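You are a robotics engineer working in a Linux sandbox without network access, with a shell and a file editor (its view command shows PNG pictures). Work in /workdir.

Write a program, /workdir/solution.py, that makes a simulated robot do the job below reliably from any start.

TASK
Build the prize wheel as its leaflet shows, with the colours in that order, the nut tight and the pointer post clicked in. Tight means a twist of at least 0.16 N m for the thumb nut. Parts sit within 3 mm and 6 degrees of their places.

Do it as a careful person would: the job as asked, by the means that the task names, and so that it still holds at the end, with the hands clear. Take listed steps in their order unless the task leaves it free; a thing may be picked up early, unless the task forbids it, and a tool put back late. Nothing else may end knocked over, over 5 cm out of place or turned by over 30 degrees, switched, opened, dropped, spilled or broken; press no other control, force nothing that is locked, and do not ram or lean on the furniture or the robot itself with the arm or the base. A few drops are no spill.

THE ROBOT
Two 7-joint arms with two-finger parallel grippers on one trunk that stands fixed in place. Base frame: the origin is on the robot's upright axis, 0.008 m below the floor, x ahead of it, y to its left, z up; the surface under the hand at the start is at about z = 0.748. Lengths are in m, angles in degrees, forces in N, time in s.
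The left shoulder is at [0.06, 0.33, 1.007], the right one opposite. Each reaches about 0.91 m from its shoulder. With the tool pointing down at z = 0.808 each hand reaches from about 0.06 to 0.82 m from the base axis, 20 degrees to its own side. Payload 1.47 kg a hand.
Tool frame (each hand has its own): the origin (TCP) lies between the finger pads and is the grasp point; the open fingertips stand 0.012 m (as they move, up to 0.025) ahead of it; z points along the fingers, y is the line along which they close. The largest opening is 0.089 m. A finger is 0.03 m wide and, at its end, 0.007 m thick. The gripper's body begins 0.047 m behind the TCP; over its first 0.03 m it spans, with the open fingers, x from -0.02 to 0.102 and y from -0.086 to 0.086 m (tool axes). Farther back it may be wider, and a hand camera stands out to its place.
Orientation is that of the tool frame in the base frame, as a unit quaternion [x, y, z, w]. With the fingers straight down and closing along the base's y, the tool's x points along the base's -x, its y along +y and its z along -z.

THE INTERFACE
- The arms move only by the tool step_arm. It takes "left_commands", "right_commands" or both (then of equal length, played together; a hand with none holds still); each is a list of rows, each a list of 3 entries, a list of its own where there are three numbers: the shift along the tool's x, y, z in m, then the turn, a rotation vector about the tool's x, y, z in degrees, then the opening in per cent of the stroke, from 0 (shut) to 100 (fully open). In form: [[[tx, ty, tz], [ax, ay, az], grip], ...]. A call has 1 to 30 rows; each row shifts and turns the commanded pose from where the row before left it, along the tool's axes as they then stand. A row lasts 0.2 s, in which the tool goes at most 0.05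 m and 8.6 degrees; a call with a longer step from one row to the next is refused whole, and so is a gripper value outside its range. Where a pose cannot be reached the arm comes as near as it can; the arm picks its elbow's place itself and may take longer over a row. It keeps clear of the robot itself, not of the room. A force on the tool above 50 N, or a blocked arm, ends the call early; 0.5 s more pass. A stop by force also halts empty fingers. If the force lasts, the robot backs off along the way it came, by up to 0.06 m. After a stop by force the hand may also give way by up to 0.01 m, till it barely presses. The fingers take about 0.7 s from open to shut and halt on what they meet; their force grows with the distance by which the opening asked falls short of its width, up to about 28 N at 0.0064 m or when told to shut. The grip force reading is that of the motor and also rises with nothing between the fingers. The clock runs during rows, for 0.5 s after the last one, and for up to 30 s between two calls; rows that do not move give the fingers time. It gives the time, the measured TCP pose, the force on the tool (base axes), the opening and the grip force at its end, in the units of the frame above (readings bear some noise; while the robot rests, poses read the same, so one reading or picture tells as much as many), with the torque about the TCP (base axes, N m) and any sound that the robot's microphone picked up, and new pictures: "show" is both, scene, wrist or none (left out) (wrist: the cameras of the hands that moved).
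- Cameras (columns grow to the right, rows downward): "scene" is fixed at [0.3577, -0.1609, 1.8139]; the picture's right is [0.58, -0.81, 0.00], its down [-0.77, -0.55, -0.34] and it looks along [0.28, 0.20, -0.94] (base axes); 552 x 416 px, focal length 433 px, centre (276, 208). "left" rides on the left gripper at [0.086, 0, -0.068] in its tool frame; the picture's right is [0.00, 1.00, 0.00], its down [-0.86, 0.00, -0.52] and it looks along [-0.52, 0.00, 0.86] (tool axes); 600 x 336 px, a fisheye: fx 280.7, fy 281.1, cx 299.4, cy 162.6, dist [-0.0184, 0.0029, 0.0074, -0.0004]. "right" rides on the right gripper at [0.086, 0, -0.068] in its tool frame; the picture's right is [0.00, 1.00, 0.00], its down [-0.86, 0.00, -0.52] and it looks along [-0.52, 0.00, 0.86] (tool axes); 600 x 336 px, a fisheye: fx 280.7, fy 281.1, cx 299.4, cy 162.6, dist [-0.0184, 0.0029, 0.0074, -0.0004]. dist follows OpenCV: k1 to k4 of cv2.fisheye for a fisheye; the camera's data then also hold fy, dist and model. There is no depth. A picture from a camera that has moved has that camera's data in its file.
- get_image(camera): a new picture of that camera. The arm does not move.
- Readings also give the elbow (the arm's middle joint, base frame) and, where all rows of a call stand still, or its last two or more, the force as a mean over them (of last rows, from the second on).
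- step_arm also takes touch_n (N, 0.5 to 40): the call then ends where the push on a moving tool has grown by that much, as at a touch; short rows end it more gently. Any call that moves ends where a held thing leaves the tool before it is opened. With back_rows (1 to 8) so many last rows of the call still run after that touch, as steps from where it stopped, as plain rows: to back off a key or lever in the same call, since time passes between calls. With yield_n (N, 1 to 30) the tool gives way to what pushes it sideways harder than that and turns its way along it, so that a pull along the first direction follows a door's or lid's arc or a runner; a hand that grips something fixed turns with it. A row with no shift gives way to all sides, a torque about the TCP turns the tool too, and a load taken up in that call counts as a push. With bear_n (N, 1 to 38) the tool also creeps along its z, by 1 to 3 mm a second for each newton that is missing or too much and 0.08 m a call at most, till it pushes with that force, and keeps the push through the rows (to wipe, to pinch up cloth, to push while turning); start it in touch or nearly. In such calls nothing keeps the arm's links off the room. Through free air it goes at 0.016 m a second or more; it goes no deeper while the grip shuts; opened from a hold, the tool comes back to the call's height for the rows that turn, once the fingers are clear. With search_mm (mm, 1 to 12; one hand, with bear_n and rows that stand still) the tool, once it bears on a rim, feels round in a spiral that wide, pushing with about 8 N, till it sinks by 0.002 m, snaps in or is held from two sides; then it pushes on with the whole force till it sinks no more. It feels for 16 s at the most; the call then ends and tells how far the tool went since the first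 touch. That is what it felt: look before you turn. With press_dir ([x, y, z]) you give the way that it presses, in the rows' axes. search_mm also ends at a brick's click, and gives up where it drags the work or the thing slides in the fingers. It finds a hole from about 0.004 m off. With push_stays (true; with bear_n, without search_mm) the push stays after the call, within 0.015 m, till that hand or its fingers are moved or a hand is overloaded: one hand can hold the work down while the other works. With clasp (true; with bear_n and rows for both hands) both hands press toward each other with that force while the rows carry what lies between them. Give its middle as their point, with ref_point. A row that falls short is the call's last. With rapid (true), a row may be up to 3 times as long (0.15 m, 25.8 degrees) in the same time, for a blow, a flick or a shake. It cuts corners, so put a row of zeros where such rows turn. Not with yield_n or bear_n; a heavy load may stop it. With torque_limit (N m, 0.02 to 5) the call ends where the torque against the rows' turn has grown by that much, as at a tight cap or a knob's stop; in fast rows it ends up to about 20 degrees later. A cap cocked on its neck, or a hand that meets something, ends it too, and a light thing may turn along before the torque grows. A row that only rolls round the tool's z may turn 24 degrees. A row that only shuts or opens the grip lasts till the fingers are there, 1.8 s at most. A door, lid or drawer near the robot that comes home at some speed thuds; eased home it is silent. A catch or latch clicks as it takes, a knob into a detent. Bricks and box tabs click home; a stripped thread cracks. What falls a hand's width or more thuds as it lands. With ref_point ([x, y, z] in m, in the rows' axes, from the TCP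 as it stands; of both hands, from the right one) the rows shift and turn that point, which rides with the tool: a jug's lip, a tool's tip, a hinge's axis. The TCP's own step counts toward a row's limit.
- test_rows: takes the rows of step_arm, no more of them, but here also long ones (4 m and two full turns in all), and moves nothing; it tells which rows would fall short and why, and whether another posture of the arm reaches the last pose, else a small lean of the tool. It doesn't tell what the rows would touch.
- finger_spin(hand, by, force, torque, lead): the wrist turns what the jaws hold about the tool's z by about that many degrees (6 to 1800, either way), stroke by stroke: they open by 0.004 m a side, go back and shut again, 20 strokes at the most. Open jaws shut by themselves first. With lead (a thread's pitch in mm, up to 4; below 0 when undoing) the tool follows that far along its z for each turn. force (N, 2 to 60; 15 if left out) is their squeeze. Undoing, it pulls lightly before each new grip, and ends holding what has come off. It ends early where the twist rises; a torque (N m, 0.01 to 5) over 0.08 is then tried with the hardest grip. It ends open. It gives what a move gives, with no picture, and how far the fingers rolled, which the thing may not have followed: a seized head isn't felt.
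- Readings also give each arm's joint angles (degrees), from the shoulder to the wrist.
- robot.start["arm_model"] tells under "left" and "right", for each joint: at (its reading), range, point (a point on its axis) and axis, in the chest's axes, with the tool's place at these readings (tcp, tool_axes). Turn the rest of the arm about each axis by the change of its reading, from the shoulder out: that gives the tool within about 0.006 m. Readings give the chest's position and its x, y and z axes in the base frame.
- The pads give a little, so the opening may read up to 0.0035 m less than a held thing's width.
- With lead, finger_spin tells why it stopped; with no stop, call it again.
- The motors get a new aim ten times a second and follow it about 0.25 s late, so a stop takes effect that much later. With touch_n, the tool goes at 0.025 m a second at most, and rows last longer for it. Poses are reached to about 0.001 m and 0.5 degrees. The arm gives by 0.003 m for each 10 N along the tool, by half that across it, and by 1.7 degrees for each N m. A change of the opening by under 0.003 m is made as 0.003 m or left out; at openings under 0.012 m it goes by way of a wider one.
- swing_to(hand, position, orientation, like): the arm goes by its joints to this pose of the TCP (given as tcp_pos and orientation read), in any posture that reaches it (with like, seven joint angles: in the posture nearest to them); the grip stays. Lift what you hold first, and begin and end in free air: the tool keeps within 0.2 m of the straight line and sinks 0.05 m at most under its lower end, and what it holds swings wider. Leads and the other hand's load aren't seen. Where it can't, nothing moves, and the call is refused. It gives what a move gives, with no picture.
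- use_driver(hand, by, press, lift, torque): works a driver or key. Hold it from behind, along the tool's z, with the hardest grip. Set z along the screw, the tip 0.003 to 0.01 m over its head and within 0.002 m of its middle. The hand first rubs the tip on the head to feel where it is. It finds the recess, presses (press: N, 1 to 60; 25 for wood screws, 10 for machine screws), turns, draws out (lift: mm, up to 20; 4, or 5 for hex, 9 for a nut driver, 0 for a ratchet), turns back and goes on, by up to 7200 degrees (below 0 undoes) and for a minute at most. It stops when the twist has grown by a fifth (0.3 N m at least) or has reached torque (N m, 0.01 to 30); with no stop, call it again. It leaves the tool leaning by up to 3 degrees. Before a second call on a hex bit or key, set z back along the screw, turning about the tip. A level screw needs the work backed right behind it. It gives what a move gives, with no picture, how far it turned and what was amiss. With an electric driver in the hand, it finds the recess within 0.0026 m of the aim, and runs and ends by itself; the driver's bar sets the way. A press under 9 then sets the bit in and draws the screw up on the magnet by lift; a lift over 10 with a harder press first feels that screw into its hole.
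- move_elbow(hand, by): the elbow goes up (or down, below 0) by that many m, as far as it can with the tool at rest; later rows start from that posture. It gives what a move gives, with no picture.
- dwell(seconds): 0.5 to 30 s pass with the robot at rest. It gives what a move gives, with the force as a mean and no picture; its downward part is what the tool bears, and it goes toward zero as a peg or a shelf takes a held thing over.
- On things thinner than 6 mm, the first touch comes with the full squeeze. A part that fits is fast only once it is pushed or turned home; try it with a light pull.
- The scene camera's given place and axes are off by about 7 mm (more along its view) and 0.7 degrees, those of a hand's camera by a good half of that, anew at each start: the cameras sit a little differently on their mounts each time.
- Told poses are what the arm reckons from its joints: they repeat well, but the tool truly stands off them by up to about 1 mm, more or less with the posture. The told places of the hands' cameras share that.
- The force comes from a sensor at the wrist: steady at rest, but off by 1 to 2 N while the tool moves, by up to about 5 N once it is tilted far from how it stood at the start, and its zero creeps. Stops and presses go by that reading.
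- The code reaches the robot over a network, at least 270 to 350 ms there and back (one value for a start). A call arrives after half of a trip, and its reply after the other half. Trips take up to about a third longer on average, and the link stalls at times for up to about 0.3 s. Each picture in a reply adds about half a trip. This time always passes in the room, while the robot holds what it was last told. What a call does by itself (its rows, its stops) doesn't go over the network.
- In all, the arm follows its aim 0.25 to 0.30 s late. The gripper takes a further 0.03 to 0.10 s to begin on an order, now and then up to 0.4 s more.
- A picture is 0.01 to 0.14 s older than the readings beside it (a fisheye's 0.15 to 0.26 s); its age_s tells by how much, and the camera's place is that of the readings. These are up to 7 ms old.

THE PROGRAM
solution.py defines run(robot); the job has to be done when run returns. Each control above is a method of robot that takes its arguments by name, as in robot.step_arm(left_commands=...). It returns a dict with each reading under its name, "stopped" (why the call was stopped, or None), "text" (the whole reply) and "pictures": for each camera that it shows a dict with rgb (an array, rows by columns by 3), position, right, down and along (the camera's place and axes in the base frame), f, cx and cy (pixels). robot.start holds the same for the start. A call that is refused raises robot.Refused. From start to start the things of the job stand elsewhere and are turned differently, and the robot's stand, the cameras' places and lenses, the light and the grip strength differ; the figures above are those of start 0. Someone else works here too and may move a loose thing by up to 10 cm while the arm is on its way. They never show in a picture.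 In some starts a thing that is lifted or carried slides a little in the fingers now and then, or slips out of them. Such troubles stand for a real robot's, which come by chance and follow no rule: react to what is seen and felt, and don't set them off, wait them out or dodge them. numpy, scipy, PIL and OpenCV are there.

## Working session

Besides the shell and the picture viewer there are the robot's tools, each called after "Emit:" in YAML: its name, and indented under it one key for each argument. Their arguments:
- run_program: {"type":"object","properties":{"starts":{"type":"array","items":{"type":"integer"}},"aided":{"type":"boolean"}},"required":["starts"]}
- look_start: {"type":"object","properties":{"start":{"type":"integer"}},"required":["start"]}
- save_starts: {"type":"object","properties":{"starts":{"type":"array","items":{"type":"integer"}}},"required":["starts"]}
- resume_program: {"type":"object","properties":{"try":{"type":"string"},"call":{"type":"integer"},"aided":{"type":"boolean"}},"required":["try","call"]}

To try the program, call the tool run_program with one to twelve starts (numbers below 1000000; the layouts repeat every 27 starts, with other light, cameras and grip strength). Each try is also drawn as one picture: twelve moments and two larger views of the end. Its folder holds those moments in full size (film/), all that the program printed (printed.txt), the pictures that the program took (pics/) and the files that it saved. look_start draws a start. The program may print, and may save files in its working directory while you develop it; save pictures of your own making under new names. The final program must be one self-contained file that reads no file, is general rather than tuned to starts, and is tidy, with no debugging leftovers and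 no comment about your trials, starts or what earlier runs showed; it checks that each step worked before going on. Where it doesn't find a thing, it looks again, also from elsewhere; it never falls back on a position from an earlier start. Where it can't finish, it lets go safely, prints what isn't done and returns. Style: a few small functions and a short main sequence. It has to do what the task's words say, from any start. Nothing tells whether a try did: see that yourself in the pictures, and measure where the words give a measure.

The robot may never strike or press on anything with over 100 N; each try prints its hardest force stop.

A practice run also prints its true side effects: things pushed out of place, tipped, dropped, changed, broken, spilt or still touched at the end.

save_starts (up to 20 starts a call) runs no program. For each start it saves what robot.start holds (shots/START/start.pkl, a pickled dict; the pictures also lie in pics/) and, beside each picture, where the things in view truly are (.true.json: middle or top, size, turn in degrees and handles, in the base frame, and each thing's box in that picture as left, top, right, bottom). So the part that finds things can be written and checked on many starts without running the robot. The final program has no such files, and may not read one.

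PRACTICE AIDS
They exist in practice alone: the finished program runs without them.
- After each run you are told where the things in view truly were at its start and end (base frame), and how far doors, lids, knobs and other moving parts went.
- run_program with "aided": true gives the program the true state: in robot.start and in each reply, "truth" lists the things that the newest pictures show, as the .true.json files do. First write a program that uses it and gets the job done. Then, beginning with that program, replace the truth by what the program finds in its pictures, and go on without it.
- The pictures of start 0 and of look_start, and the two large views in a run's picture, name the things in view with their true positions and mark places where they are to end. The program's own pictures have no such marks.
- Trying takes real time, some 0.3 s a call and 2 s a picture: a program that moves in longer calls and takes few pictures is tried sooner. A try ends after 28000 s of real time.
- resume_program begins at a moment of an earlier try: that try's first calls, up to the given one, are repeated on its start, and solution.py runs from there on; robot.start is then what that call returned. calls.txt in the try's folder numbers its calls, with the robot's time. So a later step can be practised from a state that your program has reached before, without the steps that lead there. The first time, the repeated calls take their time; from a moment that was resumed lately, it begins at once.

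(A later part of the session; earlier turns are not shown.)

```bash
cd /workdir && wc -l src/*.py && cat src/f_job.py
```

```text
  119 src/a_camera.py
   93 src/b_parts.py
  151 src/c_vision.py
  121 src/d_arm.py
  288 src/e_bench.py
  352 src/f_job.py
  102 src/z_dev.py
 1226 total


# ---------------------------------------------------------------- taking hold

Grasp = namedtuple('Grasp', 'cost arm tool width goal')
TILTS = (0, 10, 20, 30, 40, 50, -10)


def tool_on(turn, tilt, width, floor):
    """The tool in a part's own frame, with the part's axis on the pads and the lowest finger corner at floor."""
    aside = np.clip(tilt / 2.5, -8, 8)
    height = floor + (15 - abs(aside)) * abs(np.sin(np.radians(tilt))) + 6 * np.cos(np.radians(tilt))
    return tool_pose(0, 0, height, turn, tilt) @ frame((aside, 0, 6 - fingertip(width)))


def stand_off(pose, height=60):
    """Where the hand waits and looks, before and after it is at that pose."""
    return raised(pose, height) @ frame((0, 0, -25))


def strain(arm, pose):
    joints, _, spare = arm.posture(pose)
    roll, spare = abs(joints[6]), min(spare, arm.posture(stand_off(pose))[2] + 2)
    return np.inf if spare < 7 or roll > 160 else max(25 - spare, 0) / 2 + roll / 100 + max(roll - 125, 0) / 5


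def crowding(bench, arm, pose, opening, thing):
    points = arm.body(pose, opening)
    clearance = min(bench.clearance(points, thing), apply(pose, HAND_BODY)[:, 2].min() - bench.top - 10)
    return max(12 - clearance, 0) + 10 * max(3 - clearance, 0)


def best_grasp(bench, thing, base, offsets, tilts):
    """The easiest way to take a thing so that the same hand can put it at one of these offsets from the base."""
    options = []
    for arm in bench.arms:
        for turn, width, floor, drawback in thing.shape.grips:
            for tilt in tilts:
                tool = tool_on(turn, tilt, width, floor)
                cost = strain(arm, thing.pose @ tool) + abs(tilt) * (0.4 if tilt > 0 else 0.8)
                cost += drawback + apart(arm.pose, thing.pose) / 200
                if cost < np.inf:
                    options += [Grasp(cost + strain(arm, base @ offset @ tool) + abs(wrap(yaw_of(base @ offset) - yaw_of(thing.pose))) / 60,
                                      arm, tool, width, offset) for offset in offsets]
    best = Grasp(np.inf, None, None, None, None)
    for option in sorted(options, key=lambda option: option.cost):
        cost = option.cost
        for pose in (thing.pose, base @ option.goal):
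            if cost < best.cost:
                cost += crowding(bench, option.arm, pose @ option.tool, option.width + 14, thing)
        if cost < best.cost:
            best = option._replace(cost=cost)
    return best


def alike(thing, offset):
    """The offsets at which the thing looks the same as at this one."""
    return [offset @ flat(yaw=yaw) for yaw in range(0, 360, thing.shape.period or 30)]


def locate(bench, thing, grasp):
    """Looks at a thing from close by, or else seeks it. Tells whether it lay about where it was thought to."""
    expected = thing.pose
    go(bench, grasp.arm, stand_off(expected @ grasp.tool, 110 if thing is bench.disc else 60))
    grasp.arm.grip = grasp.width + 50
    view = look(bench, grasp.arm)
    if thing is bench.post:
        found = fit([view], [thing, bench.holder], (5, 5, 0, 0, 0, 4)) > 0.3 and fit([view], [thing], (2, 2, 0, 0, 0, 0), bench.others()) > 0.3
    else:
        found = find(bench, thing, [view], Plan([view], expected[:3, 3], (thing.shape.radius + 110,) * 2))
    if not found:
        seek(bench, thing)
    turned = wrap(yaw_of(thing.pose) - yaw_of(expected), thing.shape.period or 1)
    thing.pose = flat(*thing.pose[:3, 3], yaw_of(expected) + turned)
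    return found and apart(thing.pose, expected) < 10 and abs(turned) < 8


def take_hold(bench, thing, grasp):
    arm, pose = grasp.arm, thing.pose @ grasp.tool
    leeway = 11 if bench.astray(thing) else 3
    arm.grip = grasp.width + 11 + leeway
    arm.line(raised(pose, thing.shape.height + 5 + leeway))
    if arm.touches(pose, 4, 5):
        if arm.pose[2, 3] > pose[2, 3] + leeway:
            raise Trouble(f'the fingers met something above the {thing.name}')
        arm.line(raised(arm.aim, 2))
    arm.jaws(0)
    if not -6 < arm.opening - grasp.width < 3:
        raise Trouble(f'the fingers missed the {thing.name}')
    if thing.shape in (POST, POINTER):
        thing.pose = thing.pose @ flat(yaw=wrap(bearing_of(arm.pose[:, 1]) - yaw_of(thing.pose), 90))
    arm.take(thing)


def lift_clear(bench, arm):
    """Lifts the load straight up till it is above the spindle, and lets go if it is stuck."""
    goal = raised(arm.aim, max(bench.top + SPINDLE_TOP + 15 - arm.load.pose[2, 3], 1))
    if arm.touches(goal, 4, 7):
        arm.release()
        raise Trouble('a part is stuck')


def lift_off(bench, arm):
    """Lifts the load off the table, drawing it away from under the wheel's rim first."""
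    points = apply(raised(arm.load.pose, 5), arm.load.shape.points)
    shifts = lattice(range(-40, 41, 4), range(-40, 41, 4), [0])
    free = norm((points + shifts[:, None] - bench.foot.pose[:3, 3])[..., :2], axis=2).min(1) > DISC.radius + 10
    if bench.disc in bench.built and not free[len(shifts) // 2]:
        shift = max(shifts[free], key=lambda shift: bench.room(points + shift, arm.load, limit=5).min() - norm(shift) / 5)
        arm.line(raised(arm.aim, 5))
        arm.line(frame(shift) @ arm.aim, 4)
    arm.line(raised(arm.aim, 18), 5)


def set_down(bench, arm, goal):
    travel(bench, arm, raised(goal @ inv(arm.hold), 25))
    arm.touches(raised(goal @ inv(arm.hold), -10), 3)
    thing = arm.load
    arm.release()
    thing.pose = goal
    arm.line(raised(arm.aim, 45))


def fetch(bench, thing, base, offset):
    """Picks a thing up in a grasp that suits its seat; where there is none, it first moves it to a handier spot."""
    for _ in range(8):
        grasp, spot = best_grasp(bench, thing, base.pose, alike(thing, offset), [0] if thing is bench.nut else TILTS), None
        astray = bench.astray(thing)
        if astray or grasp.cost > 35 and thing is not bench.post:
            place = flat(*bench.free_spot(thing.shape.radius + 25, thing))
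            relay = best_grasp(bench, thing, place, [flat(yaw=yaw) for yaw in range(0, 360, 45)], TILTS)
            if astray or relay.cost + 12 < grasp.cost or apart(place, thing.pose) > 100:
                grasp, spot = relay, place
        if grasp.cost > 200:
            raise Trouble(f'the {thing.name} is out of reach')
        if locate(bench, thing, grasp):
            take_hold(bench, thing, grasp)
            (lift_clear if astray else lift_off)(bench, grasp.arm)
            if spot is None:
                return grasp
            set_down(bench, grasp.arm, spot @ grasp.goal)
    raise Trouble(f'the {thing.name} could not be taken')


def let_go(bench):
    """Puts down what a hand still holds and lifts the hands clear."""
    for arm in bench.arms:
        if arm.load:
            lift_clear(bench, arm)
            spot = flat(*bench.free_spot(arm.load.shape.radius + 25, arm.load), yaw_of(arm.load.pose))
            set_down(bench, arm, raised(bench.holder.pose, 4) if arm.load is bench.post else spot)
        elif arm.pose[2, 3] < bench.top + 130:
            arm.release()
            arm.line(raised(arm.aim, 60))
        if arm.opening < FULL_OPENING - 3:
            arm.jaws(FULL_OPENING)


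# ---------------------------------------------------------------- keeping track of the work

def track(bench, view, base, shift=3, turn=8):
    """Corrects the place of the wheel or of its stand, whichever the base belongs to, and gives the match."""
    if base is bench.foot:
        return fit([view], bench.stand(), (shift, shift, 0, 0, 0, turn / 2), bench.others())
    match = fit([view], bench.wheel(), (shift, shift, 0, 0, 0, turn), bench.others())
    move(bench.stand(), flat(*(bench.disc.pose - bench.foot.pose)[:2, 3]))
    return match


def review(bench):
    """Finds what is built so far anew, in case it was shifted or the wheel was turned. Gives the view."""
    view, foot = look_down(bench, bench.foot.pose), bench.foot.pose
    if bench.disc not in bench.built:
        if not find(bench, bench.foot, [view], whole_plan(bench, [view])):
            seek(bench, bench.foot)
        move(bench.built[1:], bench.foot.pose @ inv(foot))
        return view
    disc, trials = bench.disc.pose, []
    for turn in range(0, 360 if len(bench.wheel()) > 1 else 45, 45):
        move(bench.wheel(), disc @ flat(yaw=turn) @ inv(bench.disc.pose))
        trials.append((track(bench, view, bench.disc, 15, 22), bench.disc.pose))
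    move(bench.wheel(), max(trials, key=lambda trial: trial[0])[1] @ inv(bench.disc.pose))
    if track(bench, view, bench.disc) < 0.3:
        raise Trouble('the wheel is not where it was')
    track(bench, view, bench.foot, 0, 20)
    return view


def check_hold(view, grasp):
    """Measures how the part really sits in the fingers."""
    thing = grasp.arm.load
    pads = thing.pose @ flat(yaw=bearing_of(grasp.tool[:, 1]) + 90)
    fit([view], [thing], (4, 2, 0, 0, 0, 8 if thing.shape in (DISC, WEDGE) else 0), pivot=pads)
    grasp.arm.take(thing)


def check_seat(bench, arm, thing, base, offset):
    """Lets go, draws the hand back and makes sure that the thing is seen in its seat."""
    if arm.load:
        arm.release()
    arm.line(raised(arm.aim, 30), 8)
    arm.grip = FULL_OPENING
    arm.line(stand_off(arm.aim, 30), 20)
    view = look(bench, arm)
    if thing is not bench.disc:
        track(bench, view, base)
    thing.pose = base.pose @ offset
    match = fit([view], [thing], (4, 4, 0, 0, 0, {45: 22, 360: 8}.get(thing.shape.period, 0)), bench.others())
    shift, turn = between(base.pose @ offset, thing.pose)
    if match < 0.2 or norm(shift) > (2.2 if thing.shape is WEDGE else 4) or thing.shape.period == 360 and norm(turn) > 5:
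        raise Trouble(f'the {thing.name} is not in its seat')
    bench.built.append(thing)
    if thing is not bench.disc:
        thing.pose = base.pose @ offset
        track(bench, view, base)


# ---------------------------------------------------------------- putting together

def bring(bench, grasp, base, entry):
    """Carries the part over its seat, lines it up by eye and gives the tool's pose for the seat."""
    arm = grasp.arm
    view = look(bench, arm, raised(base.pose @ grasp.goal @ inv(arm.hold), entry + 22))
    check_hold(view, grasp)
    if arm.load not in (bench.disc, bench.pointer) and track(bench, view, base) < 0.3:
        raise Trouble(f'the {base.name} is not where it was')
    seated = base.pose @ grasp.goal @ inv(arm.hold)
    arm.line(raised(seated, entry + 9), 6)
    return seated


def slide_on(bench, arm, seated, slack=6):
    """Lowers the part till it bears within slack of its seat, feeling for the hole wherever it catches above that."""
    for width in (3, 4, 5):
        touched = arm.touches(raised(arm.aim, seated[2, 3] - arm.aim[2, 3] - 4))
        if arm.pose[2, 3] > seated[2, 3] + slack:
            arm.press(4, search_mm=width)
        elif arm.pose[2, 3] > seated[2, 3] + 2:
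            arm.press(4)
        if touched and arm.pose[2, 3] < seated[2, 3] + slack:
            return
    raise Trouble(f'the {arm.load.name} does not go on')


def lay_in(bench, arm, seated):
    arm.touches(raised(seated, -1), 1.5, 2)


def screw_on(bench, arm, seated):
    """Starts the nut on its thread in one long turn, then spins it down till it is tight. If it binds early, it comes off again."""
    axis = flat(*arm.load.pose[:3, 3])
    travel(bench, arm, about(axis, (0, 0, 6, 0, 0, arm.azimuth(axis[:3, 3]) + 140 - yaw_of(seated))) @ arm.aim)
    slide_on(bench, arm, raised(seated, THREAD_LENGTH), 2.5)
    for _ in range(2):
        axis = flat(*arm.load.pose[:3, 3])
        arm.follow([about(axis, (0, 0, 0, 0, 0, -turn)) @ arm.aim for turn in range(10, 141, 10)], bear_n=4, torque_limit=TIGHT)
    if not arm.touches(raised(arm.aim, 3), 0.5):
        raise Trouble('the nut did not take the thread')
    arm.release()
    whole = 360 * THREAD_LENGTH / PITCH
    rolled, stopped = arm.spin(2 * whole, torque=TIGHT)
    if 'rose to the torque' not in stopped or rolled < 0.55 * whole:
        arm.spin(-whole)
        arm.jaws(0)
        arm.load = bench.nut
        raise Trouble('the nut does not run down tight')


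def click_in(bench, arm, seated):
    """Presses the post home. Where the fingers slide along it instead, they press on the shoulders beside its tenon."""
    slide_on(bench, arm, seated, 12)
    tenon = flat(*arm.load.pose[:3, 3]) @ tool_on(*stance(arm, arm.pose)[3:], 10, 56)
    if arm.clicks(20) or arm.clicks(32):
        return
    arm.release()
    arm.line(raised(tenon, 8))
    arm.jaws(13)
    arm.touches(raised(tenon, -15))
    clicked = arm.clicks(38) or arm.clicks(38)
    arm.jaws(30)
    if not clicked:
        raise Trouble('the post did not click')


def assemble(bench, thing, base, offset, entry, put=slide_on):
    """Brings a thing to an offset from the base; it first meets its counterpart at entry above that seat.

    After a mishap it tries once more with the same hold, or else starts afresh from wherever the thing lies.
    """
    grasp = None
    for attempt in range(7):
        try:
            if grasp and grasp.arm.load and (attempt % 2 or thing is bench.post):
                lift_clear(bench, grasp.arm)
            else:
                if attempt:
                    grasp = None
                    let_go(bench)
                    review(bench)
                    seek(bench, thing)
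                grasp = fetch(bench, thing, base, offset)
            put(bench, grasp.arm, bring(bench, grasp, base, entry))
            return check_seat(bench, grasp.arm, thing, base, offset)
        except Trouble as trouble:
            print('Mishap:', trouble)
    raise Trouble(f'the {thing.name} could not be put in place')


def turn_wheel_back(bench):
    """Turns the wheel by its nearest peg till the first field faces the socket again."""
    for _ in range(6):
        review(bench)
        turn = np.clip(wrap(yaw_of(bench.foot.pose) - yaw_of(bench.disc.pose)), -45, 45)
        if abs(turn) < 2:
            return
        wedge = min(bench.wedges, key=lambda wedge: wedge.pose[0, 3])
        arc = [about(bench.disc.pose, (0, 0, 0, 0, 0, turn * share)) for share in np.linspace(0, 1, 16)[1:]]
        grasp = best_grasp(bench, wedge, arc[-1] @ wedge.pose, [flat()], TILTS)
        go(bench, grasp.arm, stand_off(wedge.pose @ grasp.tool))
        take_hold(bench, wedge, grasp)
        grasp.arm.load = None
        grasp.arm.follow([motion @ grasp.arm.aim for motion in arc], touch_n=6)
        grasp.arm.release()
        grasp.arm.line(raised(grasp.arm.aim, 60))


def build(bench):
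    survey(bench)
    colours = read_leaflet(bench)
    assemble(bench, bench.bearing, bench.foot, flat(z=16), SPINDLE_TOP - 16)
    assemble(bench, bench.disc, bench.foot, flat(z=26), SPINDLE_TOP - 26)
    for field, colour in enumerate(colours):
        wedge = min((wedge for wedge in bench.wedges if wedge.colour == colour and wedge not in bench.built),
                    key=lambda wedge: apart(wedge.pose, bench.foot.pose))
        assemble(bench, wedge, bench.disc, flat(yaw=45 * field) @ flat(PEG_RADIUS + 1, z=5), 6, lay_in)
    assemble(bench, bench.cover, bench.disc, flat(z=13), SPINDLE_TOP - 39)
    assemble(bench, bench.nut, bench.disc, flat(z=31.5), SPINDLE_TOP - 57.5, screw_on)
    turn_wheel_back(bench)
    assemble(bench, bench.post, bench.foot, flat(SOCKET_RADIUS, z=8), 15, click_in)
    assemble(bench, bench.pointer, bench.foot, flat(SOCKET_RADIUS, z=64, yaw=180), 13)
    if colours_round(review(bench), raised(bench.disc.pose, 11), (35, 42, 49, 70)) != colours:
        raise Trouble('the colours are not as in the leaflet')


def run(robot):
    bench = Bench(robot)
    for step in (build, let_go, let_go, park_both):
        try:
            step(bench)
        except Trouble as trouble:
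            loose = [thing.name for thing in bench.things if thing not in (*bench.built, bench.leaflet, bench.holder)]
            print(f'Not done: {trouble}. Still loose: {", ".join(loose) or "nothing"}.')
```

```bash
cd /workdir && cat src/d_arm.py src/e_bench.py
```

```text
# ---------------------------------------------------------------- the arms

FULL_OPENING = 88.8
UPPER_ARM, FOREARM, WRIST_OFFSET, HAND_LENGTH = 297.7, 351.2, 76, 247
HAND_BODY = np.vstack([lattice((50, 68, 86, 104), (-20, 0, 20), (-47, -75, -102))]
                      + [level(ring(40, 12) * (0.8 if z > -100 else 1, 1.1), z) for z in range(-75, -300, -35)])


def finger_points(opening):
    tip = fingertip(opening)
    sections = [(15, 0, tip), (15, 7, tip), (15, 10, tip - 15), (15, 13, tip - 30), (17, 22, tip - 45), (20, 42, -47), (20, 42, -77)]
    return np.vstack([lattice((-half, 0, half), (-opening / 2 - out, opening / 2 + out), [z]) for half, out, z in sections])


class Arm:
    def __init__(self, robot, hand):
        self.robot, self.hand, self.side = robot, hand, 1 if hand == 'left' else -1
        self.shoulder = np.add(robot.start['chest position'], robot.start['arm_model'][hand]['point'][0]) * 1000
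        self.mount, self.bias, self.table_tone = np.zeros(6), np.zeros(3), 0
        self.grip, self.load, self.hold = FULL_OPENING, None, None
        self.read(robot.start)

    def read(self, reply, aim=None):
        """Takes in a reply. Rows count from the aim, which is the measured pose unless a plain move ran to its end."""
        turn = Rotation.from_quat(reply[self.hand + '_orientation']).as_rotvec(degrees=True)
        self.pose = frame(np.multiply(reply[self.hand + '_tcp_pos'], 1000) + self.bias, turn)
        self.aim = self.pose if aim is None or reply['stopped'] else aim
        self.opening, self.roll = reply[self.hand + '_grip_width'] * 1000, self.side * reply[self.hand + '_joint angles'][6]
        if self.load:
            self.load.pose = self.pose @ self.hold
            if self.opening < min(width for _, width, _, _ in self.load.shape.grips) - 6:
                name, self.load = self.load.name, None
                raise Trouble(f'the {name} slipped out')
        return reply

    def call(self, control, aim=None, **arguments):
        try:
            return self.read(control(**arguments), aim)
        except self.robot.Refused as refusal:
            raise Trouble(f'the {self.hand} arm refused: {refusal}') from None

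    def posture(self, pose):
        """The joint angles with the elbow up for this pose, the wrist's place and the reach that is to spare."""
        along, camera_side = pose[:3, 2], pose[:3, 0]
        flange = pose[:3, 3] - HAND_LENGTH * along - self.shoulder
        out = unit(flange * (1, 1, 0))
        offset = unit(out - along * (out @ along))
        wrist = flange - WRIST_OFFSET * offset
        span = np.clip(norm(wrist), 60, UPPER_ARM + FOREARM - 1)
        elbow = 22.9 + np.degrees(np.arccos((span ** 2 - UPPER_ARM ** 2 - FOREARM ** 2) / (2 * UPPER_ARM * FOREARM)))
        lift = 10.2 + np.degrees(np.arccos((span ** 2 + UPPER_ARM ** 2 - FOREARM ** 2) / (2 * span * UPPER_ARM)))
        lean = bearing_of((wrist[2], wrist @ out)) - lift
        pitch = 180 - bearing_of((-along[2], along @ out)) - lean - elbow
        roll = bearing_of((offset @ camera_side, np.cross(camera_side, offset) @ along))
        joints = [-self.side * bearing_of(out), lean, 0, elbow, 0, pitch, self.side * roll]
        return joints, wrist + self.shoulder, min(UPPER_ARM + FOREARM - norm(wrist), norm(wrist) - 175)

    def azimuth(self, place):
        return bearing_of(place[:2] - self.shoulder[:2])

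    def body(self, pose, opening):
        """Points on the hand and the wrist at this pose."""
        wrist = self.posture(pose)[1]
        housing = lattice((-50, 0, 50), self.side * np.array([-50, 10, 70, 125]), (-48, 48))
        return np.vstack([apply(pose, finger_points(opening)), apply(pose, HAND_BODY), apply(flat(*wrist, self.azimuth(wrist)), housing)])

    def swing(self, pose):
        self.call(self.robot.swing_to, pose, hand=self.hand, position=((pose[:3, 3] - self.bias) / 1000).tolist(),
                  orientation=Rotation.from_matrix(pose[:3, :3]).as_quat().tolist(), like=np.clip(self.posture(pose)[0], -174, 174).tolist())
        if norm(between(self.pose, pose)[0]) > 8:
            raise Trouble(f'the {self.hand} arm was held up')

    def follow(self, poses, **options):
        """Moves through the poses, one row each."""
        steps = [between(start, end) for start, end in zip([self.aim, *poses], poses)]
        rows = [[(shift / 1000).tolist(), turn.tolist(), 100 * min(self.grip / FULL_OPENING, 1)] for shift, turn in steps]
        return self.call(self.robot.step_arm, None if 'bear_n' in options else poses[-1], **{self.hand + '_commands': rows}, **options)

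    def line(self, goal, step=15, **options):
        shift, turn = between(self.aim, goal)
        count = int(np.clip(max(norm(shift) / step, norm(turn) / 5) + 1, 1, 30))
        return self.follow([self.aim @ frame(shift * share, turn * share) for share in np.linspace(0, 1, count + 1)[1:]], **options)

    def touches(self, goal, step=2, force=3):
        """Moves toward the goal and tells whether it met something on the way."""
        return bool(self.line(goal, step, touch_n=force)['stopped'])

    def press(self, force, **options):
        return self.follow([self.aim] * 10, bear_n=force, press_dir=(-self.aim[2, :3]).tolist(), **options)

    def clicks(self, force):
        """Presses down, giving way sideways, and tells whether a click was heard. The swing takes the push off again."""
        text = self.press(force, yield_n=1.5)['text']
        self.swing(self.pose)
        return 'snap' in text or 'click' in text

    def spin(self, angle, **options):
        """Spins a nut along its thread. Gives how far the fingers rolled and why they stopped."""
        rolled, stopped, way = 0, None, 1 if angle > 0 else -1
        for _ in range(6):
            if not stopped and rolled < abs(angle):
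                reply = self.call(self.robot.finger_spin, hand=self.hand, by=900 * way, lead=PITCH * way, **options)
                rolled, stopped = rolled + abs(reply['fingers rolled']), reply['stopped']
        self.grip = self.opening
        return rolled, stopped or ''

    def take(self, thing):
        self.load, self.hold = thing, inv(self.pose) @ thing.pose

    def jaws(self, opening):
        self.grip = opening
        self.follow([self.aim])

    def release(self):
        self.load = None
        self.jaws(self.opening + 12)

    def view(self):
        return View(self.follow([self.aim] * 2, show='wrist')['pictures'][self.hand], self)


# ---------------------------------------------------------------- the bench and the ways across it

WEDGE_COLOURS = ('red', 'yellow', 'green', 'blue')


class Bench:
    """What is known of the work place. Things are listed in the order in which they are best told apart."""

    def __init__(self, robot):
        self.arms = [Arm(robot, 'right'), Arm(robot, 'left')]
        self.top, self.axes, self.half_width = 745, flat(), 500
        self.foot, self.disc = Thing('foot', FOOT, 'black'), Thing('disc', DISC, 'white')
        self.leaflet, self.holder = Thing('leaflet', LEAFLET, 'paper'), Thing('holder', HOLDER, 'wood')
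        self.wedges = [Thing(colour + ' wedge', WEDGE, colour) for colour in WEDGE_COLOURS * 2]
        self.cover, self.pointer = Thing('cover', COVER, 'yellow'), Thing('pointer', POINTER, 'red')
        self.bearing, self.nut = Thing('bearing', BEARING, 'steel'), Thing('nut', NUT, 'black')
        self.post = Thing('post', POST, 'steel')
        self.things = [self.foot, self.disc, self.leaflet, *self.wedges, self.cover, self.holder, self.post,
                       self.pointer, self.bearing, self.nut]
        self.built = [self.foot]

    def others(self, *things):
        return [thing for thing in self.things if thing.pose is not None and thing not in things]

    def wheel(self):
        return [thing for thing in self.built if thing in (self.disc, *self.wedges, self.cover)]

    def stand(self):
        return [thing for thing in self.built if thing not in self.wheel()]

    def astray(self, thing):
        """Whether it lies on something else."""
        return thing is not self.post and thing.pose[2, 3] > self.top + 3

    def beyond(self, points):
        """How far the points lie over a neighbour's place."""
        return abs(apply(inv(self.axes), points)[..., 1]) - self.half_width

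    def room(self, points, *ignored, limit=40):
        """How far each point is from the nearest thing."""
        room = np.full(len(points), float(limit))
        for thing in self.others(*ignored):
            local = apply(inv(thing.pose), points)
            near = (norm(local[:, :2], axis=1) < thing.shape.radius + limit) & (local[:, 2] < thing.shape.height + limit)
            room[near] = np.minimum(room[near], thing.distance(points[near]))
        return room

    def clearance(self, points, *ignored):
        """The least distance of the points from the things and from what the neighbours may have standing there."""
        neighbours = np.maximum(45 - self.beyond(points), points[:, 2] - self.top - 170)
        return min(self.room(points, *ignored).min(), neighbours.min())

    def bare_spots(self, margin, *ignored):
        spots = lattice(np.arange(300, 800, 10), np.arange(-400, 450, 10), [self.top])
        return spots[(self.room(spots, *ignored, limit=margin) >= margin) & (self.beyond(spots) < -margin)]

    def free_spot(self, margin, *ignored):
        """A bare spot that both hands reach with ease."""
        spots = self.bare_spots(margin, *ignored)
        if not len(spots):
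            raise Trouble('there is no room on the table')
        return spots[norm(spots[:, :2] - (500, 0), axis=1).argmin()]


def stance(arm, pose, roll=None):
    """The numbers that tool_pose takes, the yaw counted through as the wrist's roll is."""
    roll = arm.side * arm.posture(pose)[0][6] if roll is None else roll
    near = arm.azimuth(pose[:3, 3]) + roll
    return np.array([*pose[:3, 3], near + wrap(bearing_of(pose[:, 1]) + 90 - near), bearing_of((-pose[2, 2], pose[2, 0]))])


def clear_route(bench, arm, corners):
    """Stops along the corners, raised as little as keeps the hand and its load off everything; None if there are none."""
    def swept(start, end):
        poses = [tool_pose(*place) for place in np.linspace(start, end, 2 + int(max(abs(end - start) / (15, 15, 30, 10, 10))))]
        load = [apply(pose @ arm.hold, arm.load.shape.points) for pose in poses if arm.load]
        return bench.clearance(np.vstack([arm.body(pose, arm.opening) for pose in poses] + load), arm.load)

    stride, turn, margin = (130, 45, 16) if arm.load else (220, 90, 30)
    stops = corners[:1]
    for start, end in zip(corners, corners[1:]):
        legs = np.ceil(max(norm((end - start)[:3]) / stride, abs(end - start)[3] / turn))
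        stops += list(np.linspace(start, end, int(legs) + 1)[1:])
    up, lifts = np.eye(5)[2], []
    for start, end in zip(stops, stops[1:]):
        needed = min([margin] + [swept(stop, stop) - 2 for stop in (start, end) if stop is stops[0] or stop is stops[-1]])
        lifts.append(next((lift for lift in (0, 12, 25, 40, 60, 90, 130, 180, 240, 300)
                           if swept(start + lift * up, end + lift * up) >= needed), None))
    if None in lifts:
        return None
    route = [stop + max(before, after) * up for stop, before, after in zip(stops, [0, *lifts], [*lifts, 0])]
    route = route[0 if lifts[0] else 1:] + (stops[-1:] if lifts[-1] else [])
    return route if all(arm.posture(tool_pose(*stop))[2] > 3 for stop in route) else None


def travel(bench, arm, goal):
    """Goes to a pose by the shortest clear way, drawing back toward the robot first or last if need be."""
    start, end, back = stance(arm, arm.pose, arm.roll), stance(arm, goal), -np.eye(5)[0]
    if max(abs(end - start)) < 3:
        return
    routes = []
    for first, last in sorted(lattice((0, 90, 200), (0, 90, 200)), key=sum):
        if not routes or min(routes)[0] > norm((end - start)[:3]) + 100:
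            route = clear_route(bench, arm, [start, start + first * back, end + last * back, end])
            if route:
                routes.append((norm(np.diff([start, *route], axis=0)[:, :3], axis=1).sum(), len(routes), route))
    if not routes:
        raise Trouble(f'the {arm.hand} arm has no clear way')
    for stop in min(routes)[2]:
        arm.swing(tool_pose(*stop))


def park(bench, arm):
    travel(bench, arm, tool_pose(360, 500 * arm.side, bench.top + 330, 30 * arm.side, 0))


def park_both(bench):
    for arm in bench.arms:
        park(bench, arm)


def go(bench, arm, goal):
    for other in bench.arms:
        if other is not arm:
            park(bench, other)
    travel(bench, arm, goal)


def look(bench, arm, pose=None):
    """A view from that pose, with its colours taken against the bare table's."""
    if pose is not None:
        go(bench, arm, pose)
    view = arm.view()
    table = view.tones(bench.bare_spots(15))
    if len(table) > 20:
        arm.table_tone = np.median(table, 0)
    view.tone -= arm.table_tone
    return view


def look_down(bench, place):
    """A wide view of a place from above, by the nearer hand."""
    arm = bench.arms[int(place[1, 3] > 0)]
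    out = place[:2, 3] - arm.shoulder[:2]
    x, y = arm.shoulder[:2] + unit(out) * np.clip(norm(out) - 30, 340, 660)
    return look(bench, arm, tool_pose(x, y, bench.top + 200, bearing_of(out), 22))


# ---------------------------------------------------------------- getting to know the bench

def overview(bench, arm, aside=240):
    return [look(bench, arm, tool_pose(x, aside * arm.side, bench.top + 335, 0, tilt)) for x, tilt in ((460, 10), (580, 22), (680, 35))]


def whole_plan(bench, views, height=0):
    return Plan(views, (620, 40, bench.top + height), (420, 620))


def find_borders(bench, plan):
    """The work place is the widest stretch of the table's colour; its sides run where that stretch is narrowest."""
    table = cv2.morphologyEx(np.uint8(plan.mask('table')), cv2.MORPH_OPEN, np.ones((7, 7)))
    _, labels, stats, _ = cv2.connectedComponentsWithStats(table)
    outline = cv2.convexHull(np.float32(plan.points[labels == 1 + stats[1:, cv2.CC_STAT_AREA].argmax(), :2]))[:, 0]
    axes = min((flat(yaw=yaw) for yaw in np.arange(-20, 20, 0.25)), key=lambda axes: np.ptp(outline @ axes[:2, 1]))
    across = outline @ axes[:2, 1]
    bench.axes, bench.half_width = axes @ flat(y=(across.max() + across.min()) / 2), np.ptp(across) / 2


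def possible_places(bench, thing, plan):
    """Where in the plan's plane a thing may lie: on the table beside the other things, or higher up on top of them."""
    places = plan.points.reshape(-1, 3)
    room = bench.room(places + (0, 0, 2), thing, limit=25)
    possible = room >= 5 if places[0, 2] < bench.top + 3 else room < 25
    for twin in bench.others(thing):
        if twin.colour == thing.colour:
            possible &= norm(places[:, :2] - twin.pose[:2, 3], axis=1) > 25
    return (possible & (bench.beyond(places) < (-150 if thing is bench.leaflet else 40))).reshape(plan.seen.shape)


def find(bench, thing, views, *plans):
    """Looks for a thing in plans made from the views, and tells whether it was found."""
    if thing is bench.post:
        thing.pose = None if bench.holder.pose is None else raised(bench.holder.pose, 4)
        return thing.pose is not None
    shape, turns, spread, least = thing.shape, None, (6, 6, 0, 0, 0, {0: 0, 45: 22}.get(thing.shape.period, 6)), 0.55
    if thing is bench.leaflet:
        shape, turns, spread, least = LEAFLET_HEM, range(-24, 25, 2), (10, 25, 0, 0, 0, 3), 0
    best, best_pose = 0.2, thing.pose
    for plan in plans:
        score, thing.pose = plan.best_place(shape, thing.colour, possible_places(bench, thing, plan), turns)
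        match = score > least and fit(views, [thing], spread, bench.others())
        if match > best:
            best, best_pose = match + 0.05, thing.pose
    thing.pose = best_pose
    return best > 0.2


def seek(bench, thing):
    """Looks for a thing round the place where it was last, then all over the table."""
    for aside in (0, 240, 130, 350)[thing.pose is None:]:
        views = [view for arm in bench.arms for view in overview(bench, arm, aside)] if aside else [look_down(bench, thing.pose)]
        if find(bench, thing, views, *(whole_plan(bench, views, height) for height in (0, 6, 32))):
            return
    raise Trouble(f'the {thing.name} is nowhere to be seen')


def find_all(bench, views, things):
    """Looks for the things afresh and gives those that it misses."""
    plan = whole_plan(bench, views)
    for thing in things:
        thing.pose = None
    return [thing for thing in things if not find(bench, thing, views, plan)]


def feel_table(bench, arm, plan):
    """The table's height, by touch at a spot that looks bare."""
    bare = cv2.distanceTransform(cv2.medianBlur(np.uint8(plan.mask('table')), 5), cv2.DIST_L2, 3) * CELL
    x, y, _ = plan.points.reshape(-1, 3)[np.argmax(bare.clip(0, 55) - norm(plan.points[..., :2] - (500, 0), axis=2) / 8)]
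    arm.jaws(20)
    above = tool_pose(x, y, bench.top + 25 + fingertip(20), arm.azimuth(np.array([x, y])), 0)
    go(bench, arm, raised(above, 40))
    arm.line(above)
    if not arm.touches(raised(above, -58)):
        raise Trouble('the table was not felt')
    height = arm.pose[2, 3] - fingertip(arm.opening)
    arm.line(raised(above, 40))
    arm.jaws(FULL_OPENING)
    return height


def calibrate(bench, arm, far_views):
    """Finds how the camera sits on the hand from views of the foot from all round."""
    for _ in range(2):
        mount, out = arm.mount.copy(), bench.foot.pose[:2, 3] - arm.shoulder[:2]
        x, y = arm.shoulder[:2] + unit(out) * min(norm(out) - 30, 680)
        views = [look(bench, arm, tool_pose(x, y, bench.top + 140, bearing_of(out) + roll, tilt))
                 for roll, tilt in ((-130, 0), (-65, 0), (0, 25), (65, 0), (130, 0))]
        if fit(far_views + views, [bench.foot], (10, 10, 0, 0, 0, 5), mount_spread=(6, 6, 15, 1, 1, 1)) > 0.5:
            return
        arm.mount[:], far_views[:] = mount, overview(bench, arm, 130)
        find(bench, bench.foot, far_views, whole_plan(bench, far_views))
    raise Trouble(f'the {arm.hand} camera does not agree with itself')


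def survey(bench):
    """Finds the things roughly, then the table's height and the cameras' errors, and then the things exactly."""
    right, left = bench.arms
    views = {arm: overview(bench, arm) for arm in (left, right)}
    plan = whole_plan(bench, views[left] + views[right])
    find_borders(bench, plan)
    if bench.foot in find_all(bench, views[left] + views[right], bench.things):
        seek(bench, bench.foot)
    height = feel_table(bench, right, plan)
    move(bench.others(), flat(z=height - bench.top))
    bench.top = height
    calibrate(bench, right, views[right])
    foot = bench.foot.pose
    left.bias[2] = bench.top - feel_table(bench, left, plan)
    calibrate(bench, left, views[left])
    if apart(foot, bench.foot.pose) < 6:
        left.bias[:2], bench.foot.pose = (foot - bench.foot.pose)[:2, 3], foot
    find_borders(bench, whole_plan(bench, views[left] + views[right]))
    for thing in find_all(bench, views[left] + views[right], bench.things[1:]):
        seek(bench, thing)


def colours_round(view, middle, radii):
    """The colours of a wheel's eight fields, anticlockwise from its x axis; None unless each clearly comes twice."""
    colours = []
    for field in range(8):
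        points = np.array([(middle @ flat(yaw=45 * field + turn) @ flat(radius))[:3, 3] for radius in radii for turn in (-10, -5, 0, 5, 10)])
        tones = view.tones(points)
        colours += [colour for colour in WEDGE_COLOURS if has_colour(tones, colour).sum() > 0.5 * len(points)]
    return colours if sorted(colours) == sorted(WEDGE_COLOURS * 2) else None


def read_leaflet(bench):
    """The colours in the leaflet's view from above, anticlockwise from the pointer."""
    arm = bench.arms[0]
    for back, aside in ((170, -126), (200, -170), (190, -70)):
        view = look(bench, arm, bench.leaflet.pose @ tool_pose(-back, aside, 160, 0, 40))
        drawing = bench.leaflet.pose @ flat(-96) @ frame(turn=(0, -63.2, 0)) @ flat(44, -126)
        colours = colours_round(view, drawing, (13, 16, 19, 22, 25))
        if colours:
            return colours
    raise Trouble('the leaflet could not be read')
```

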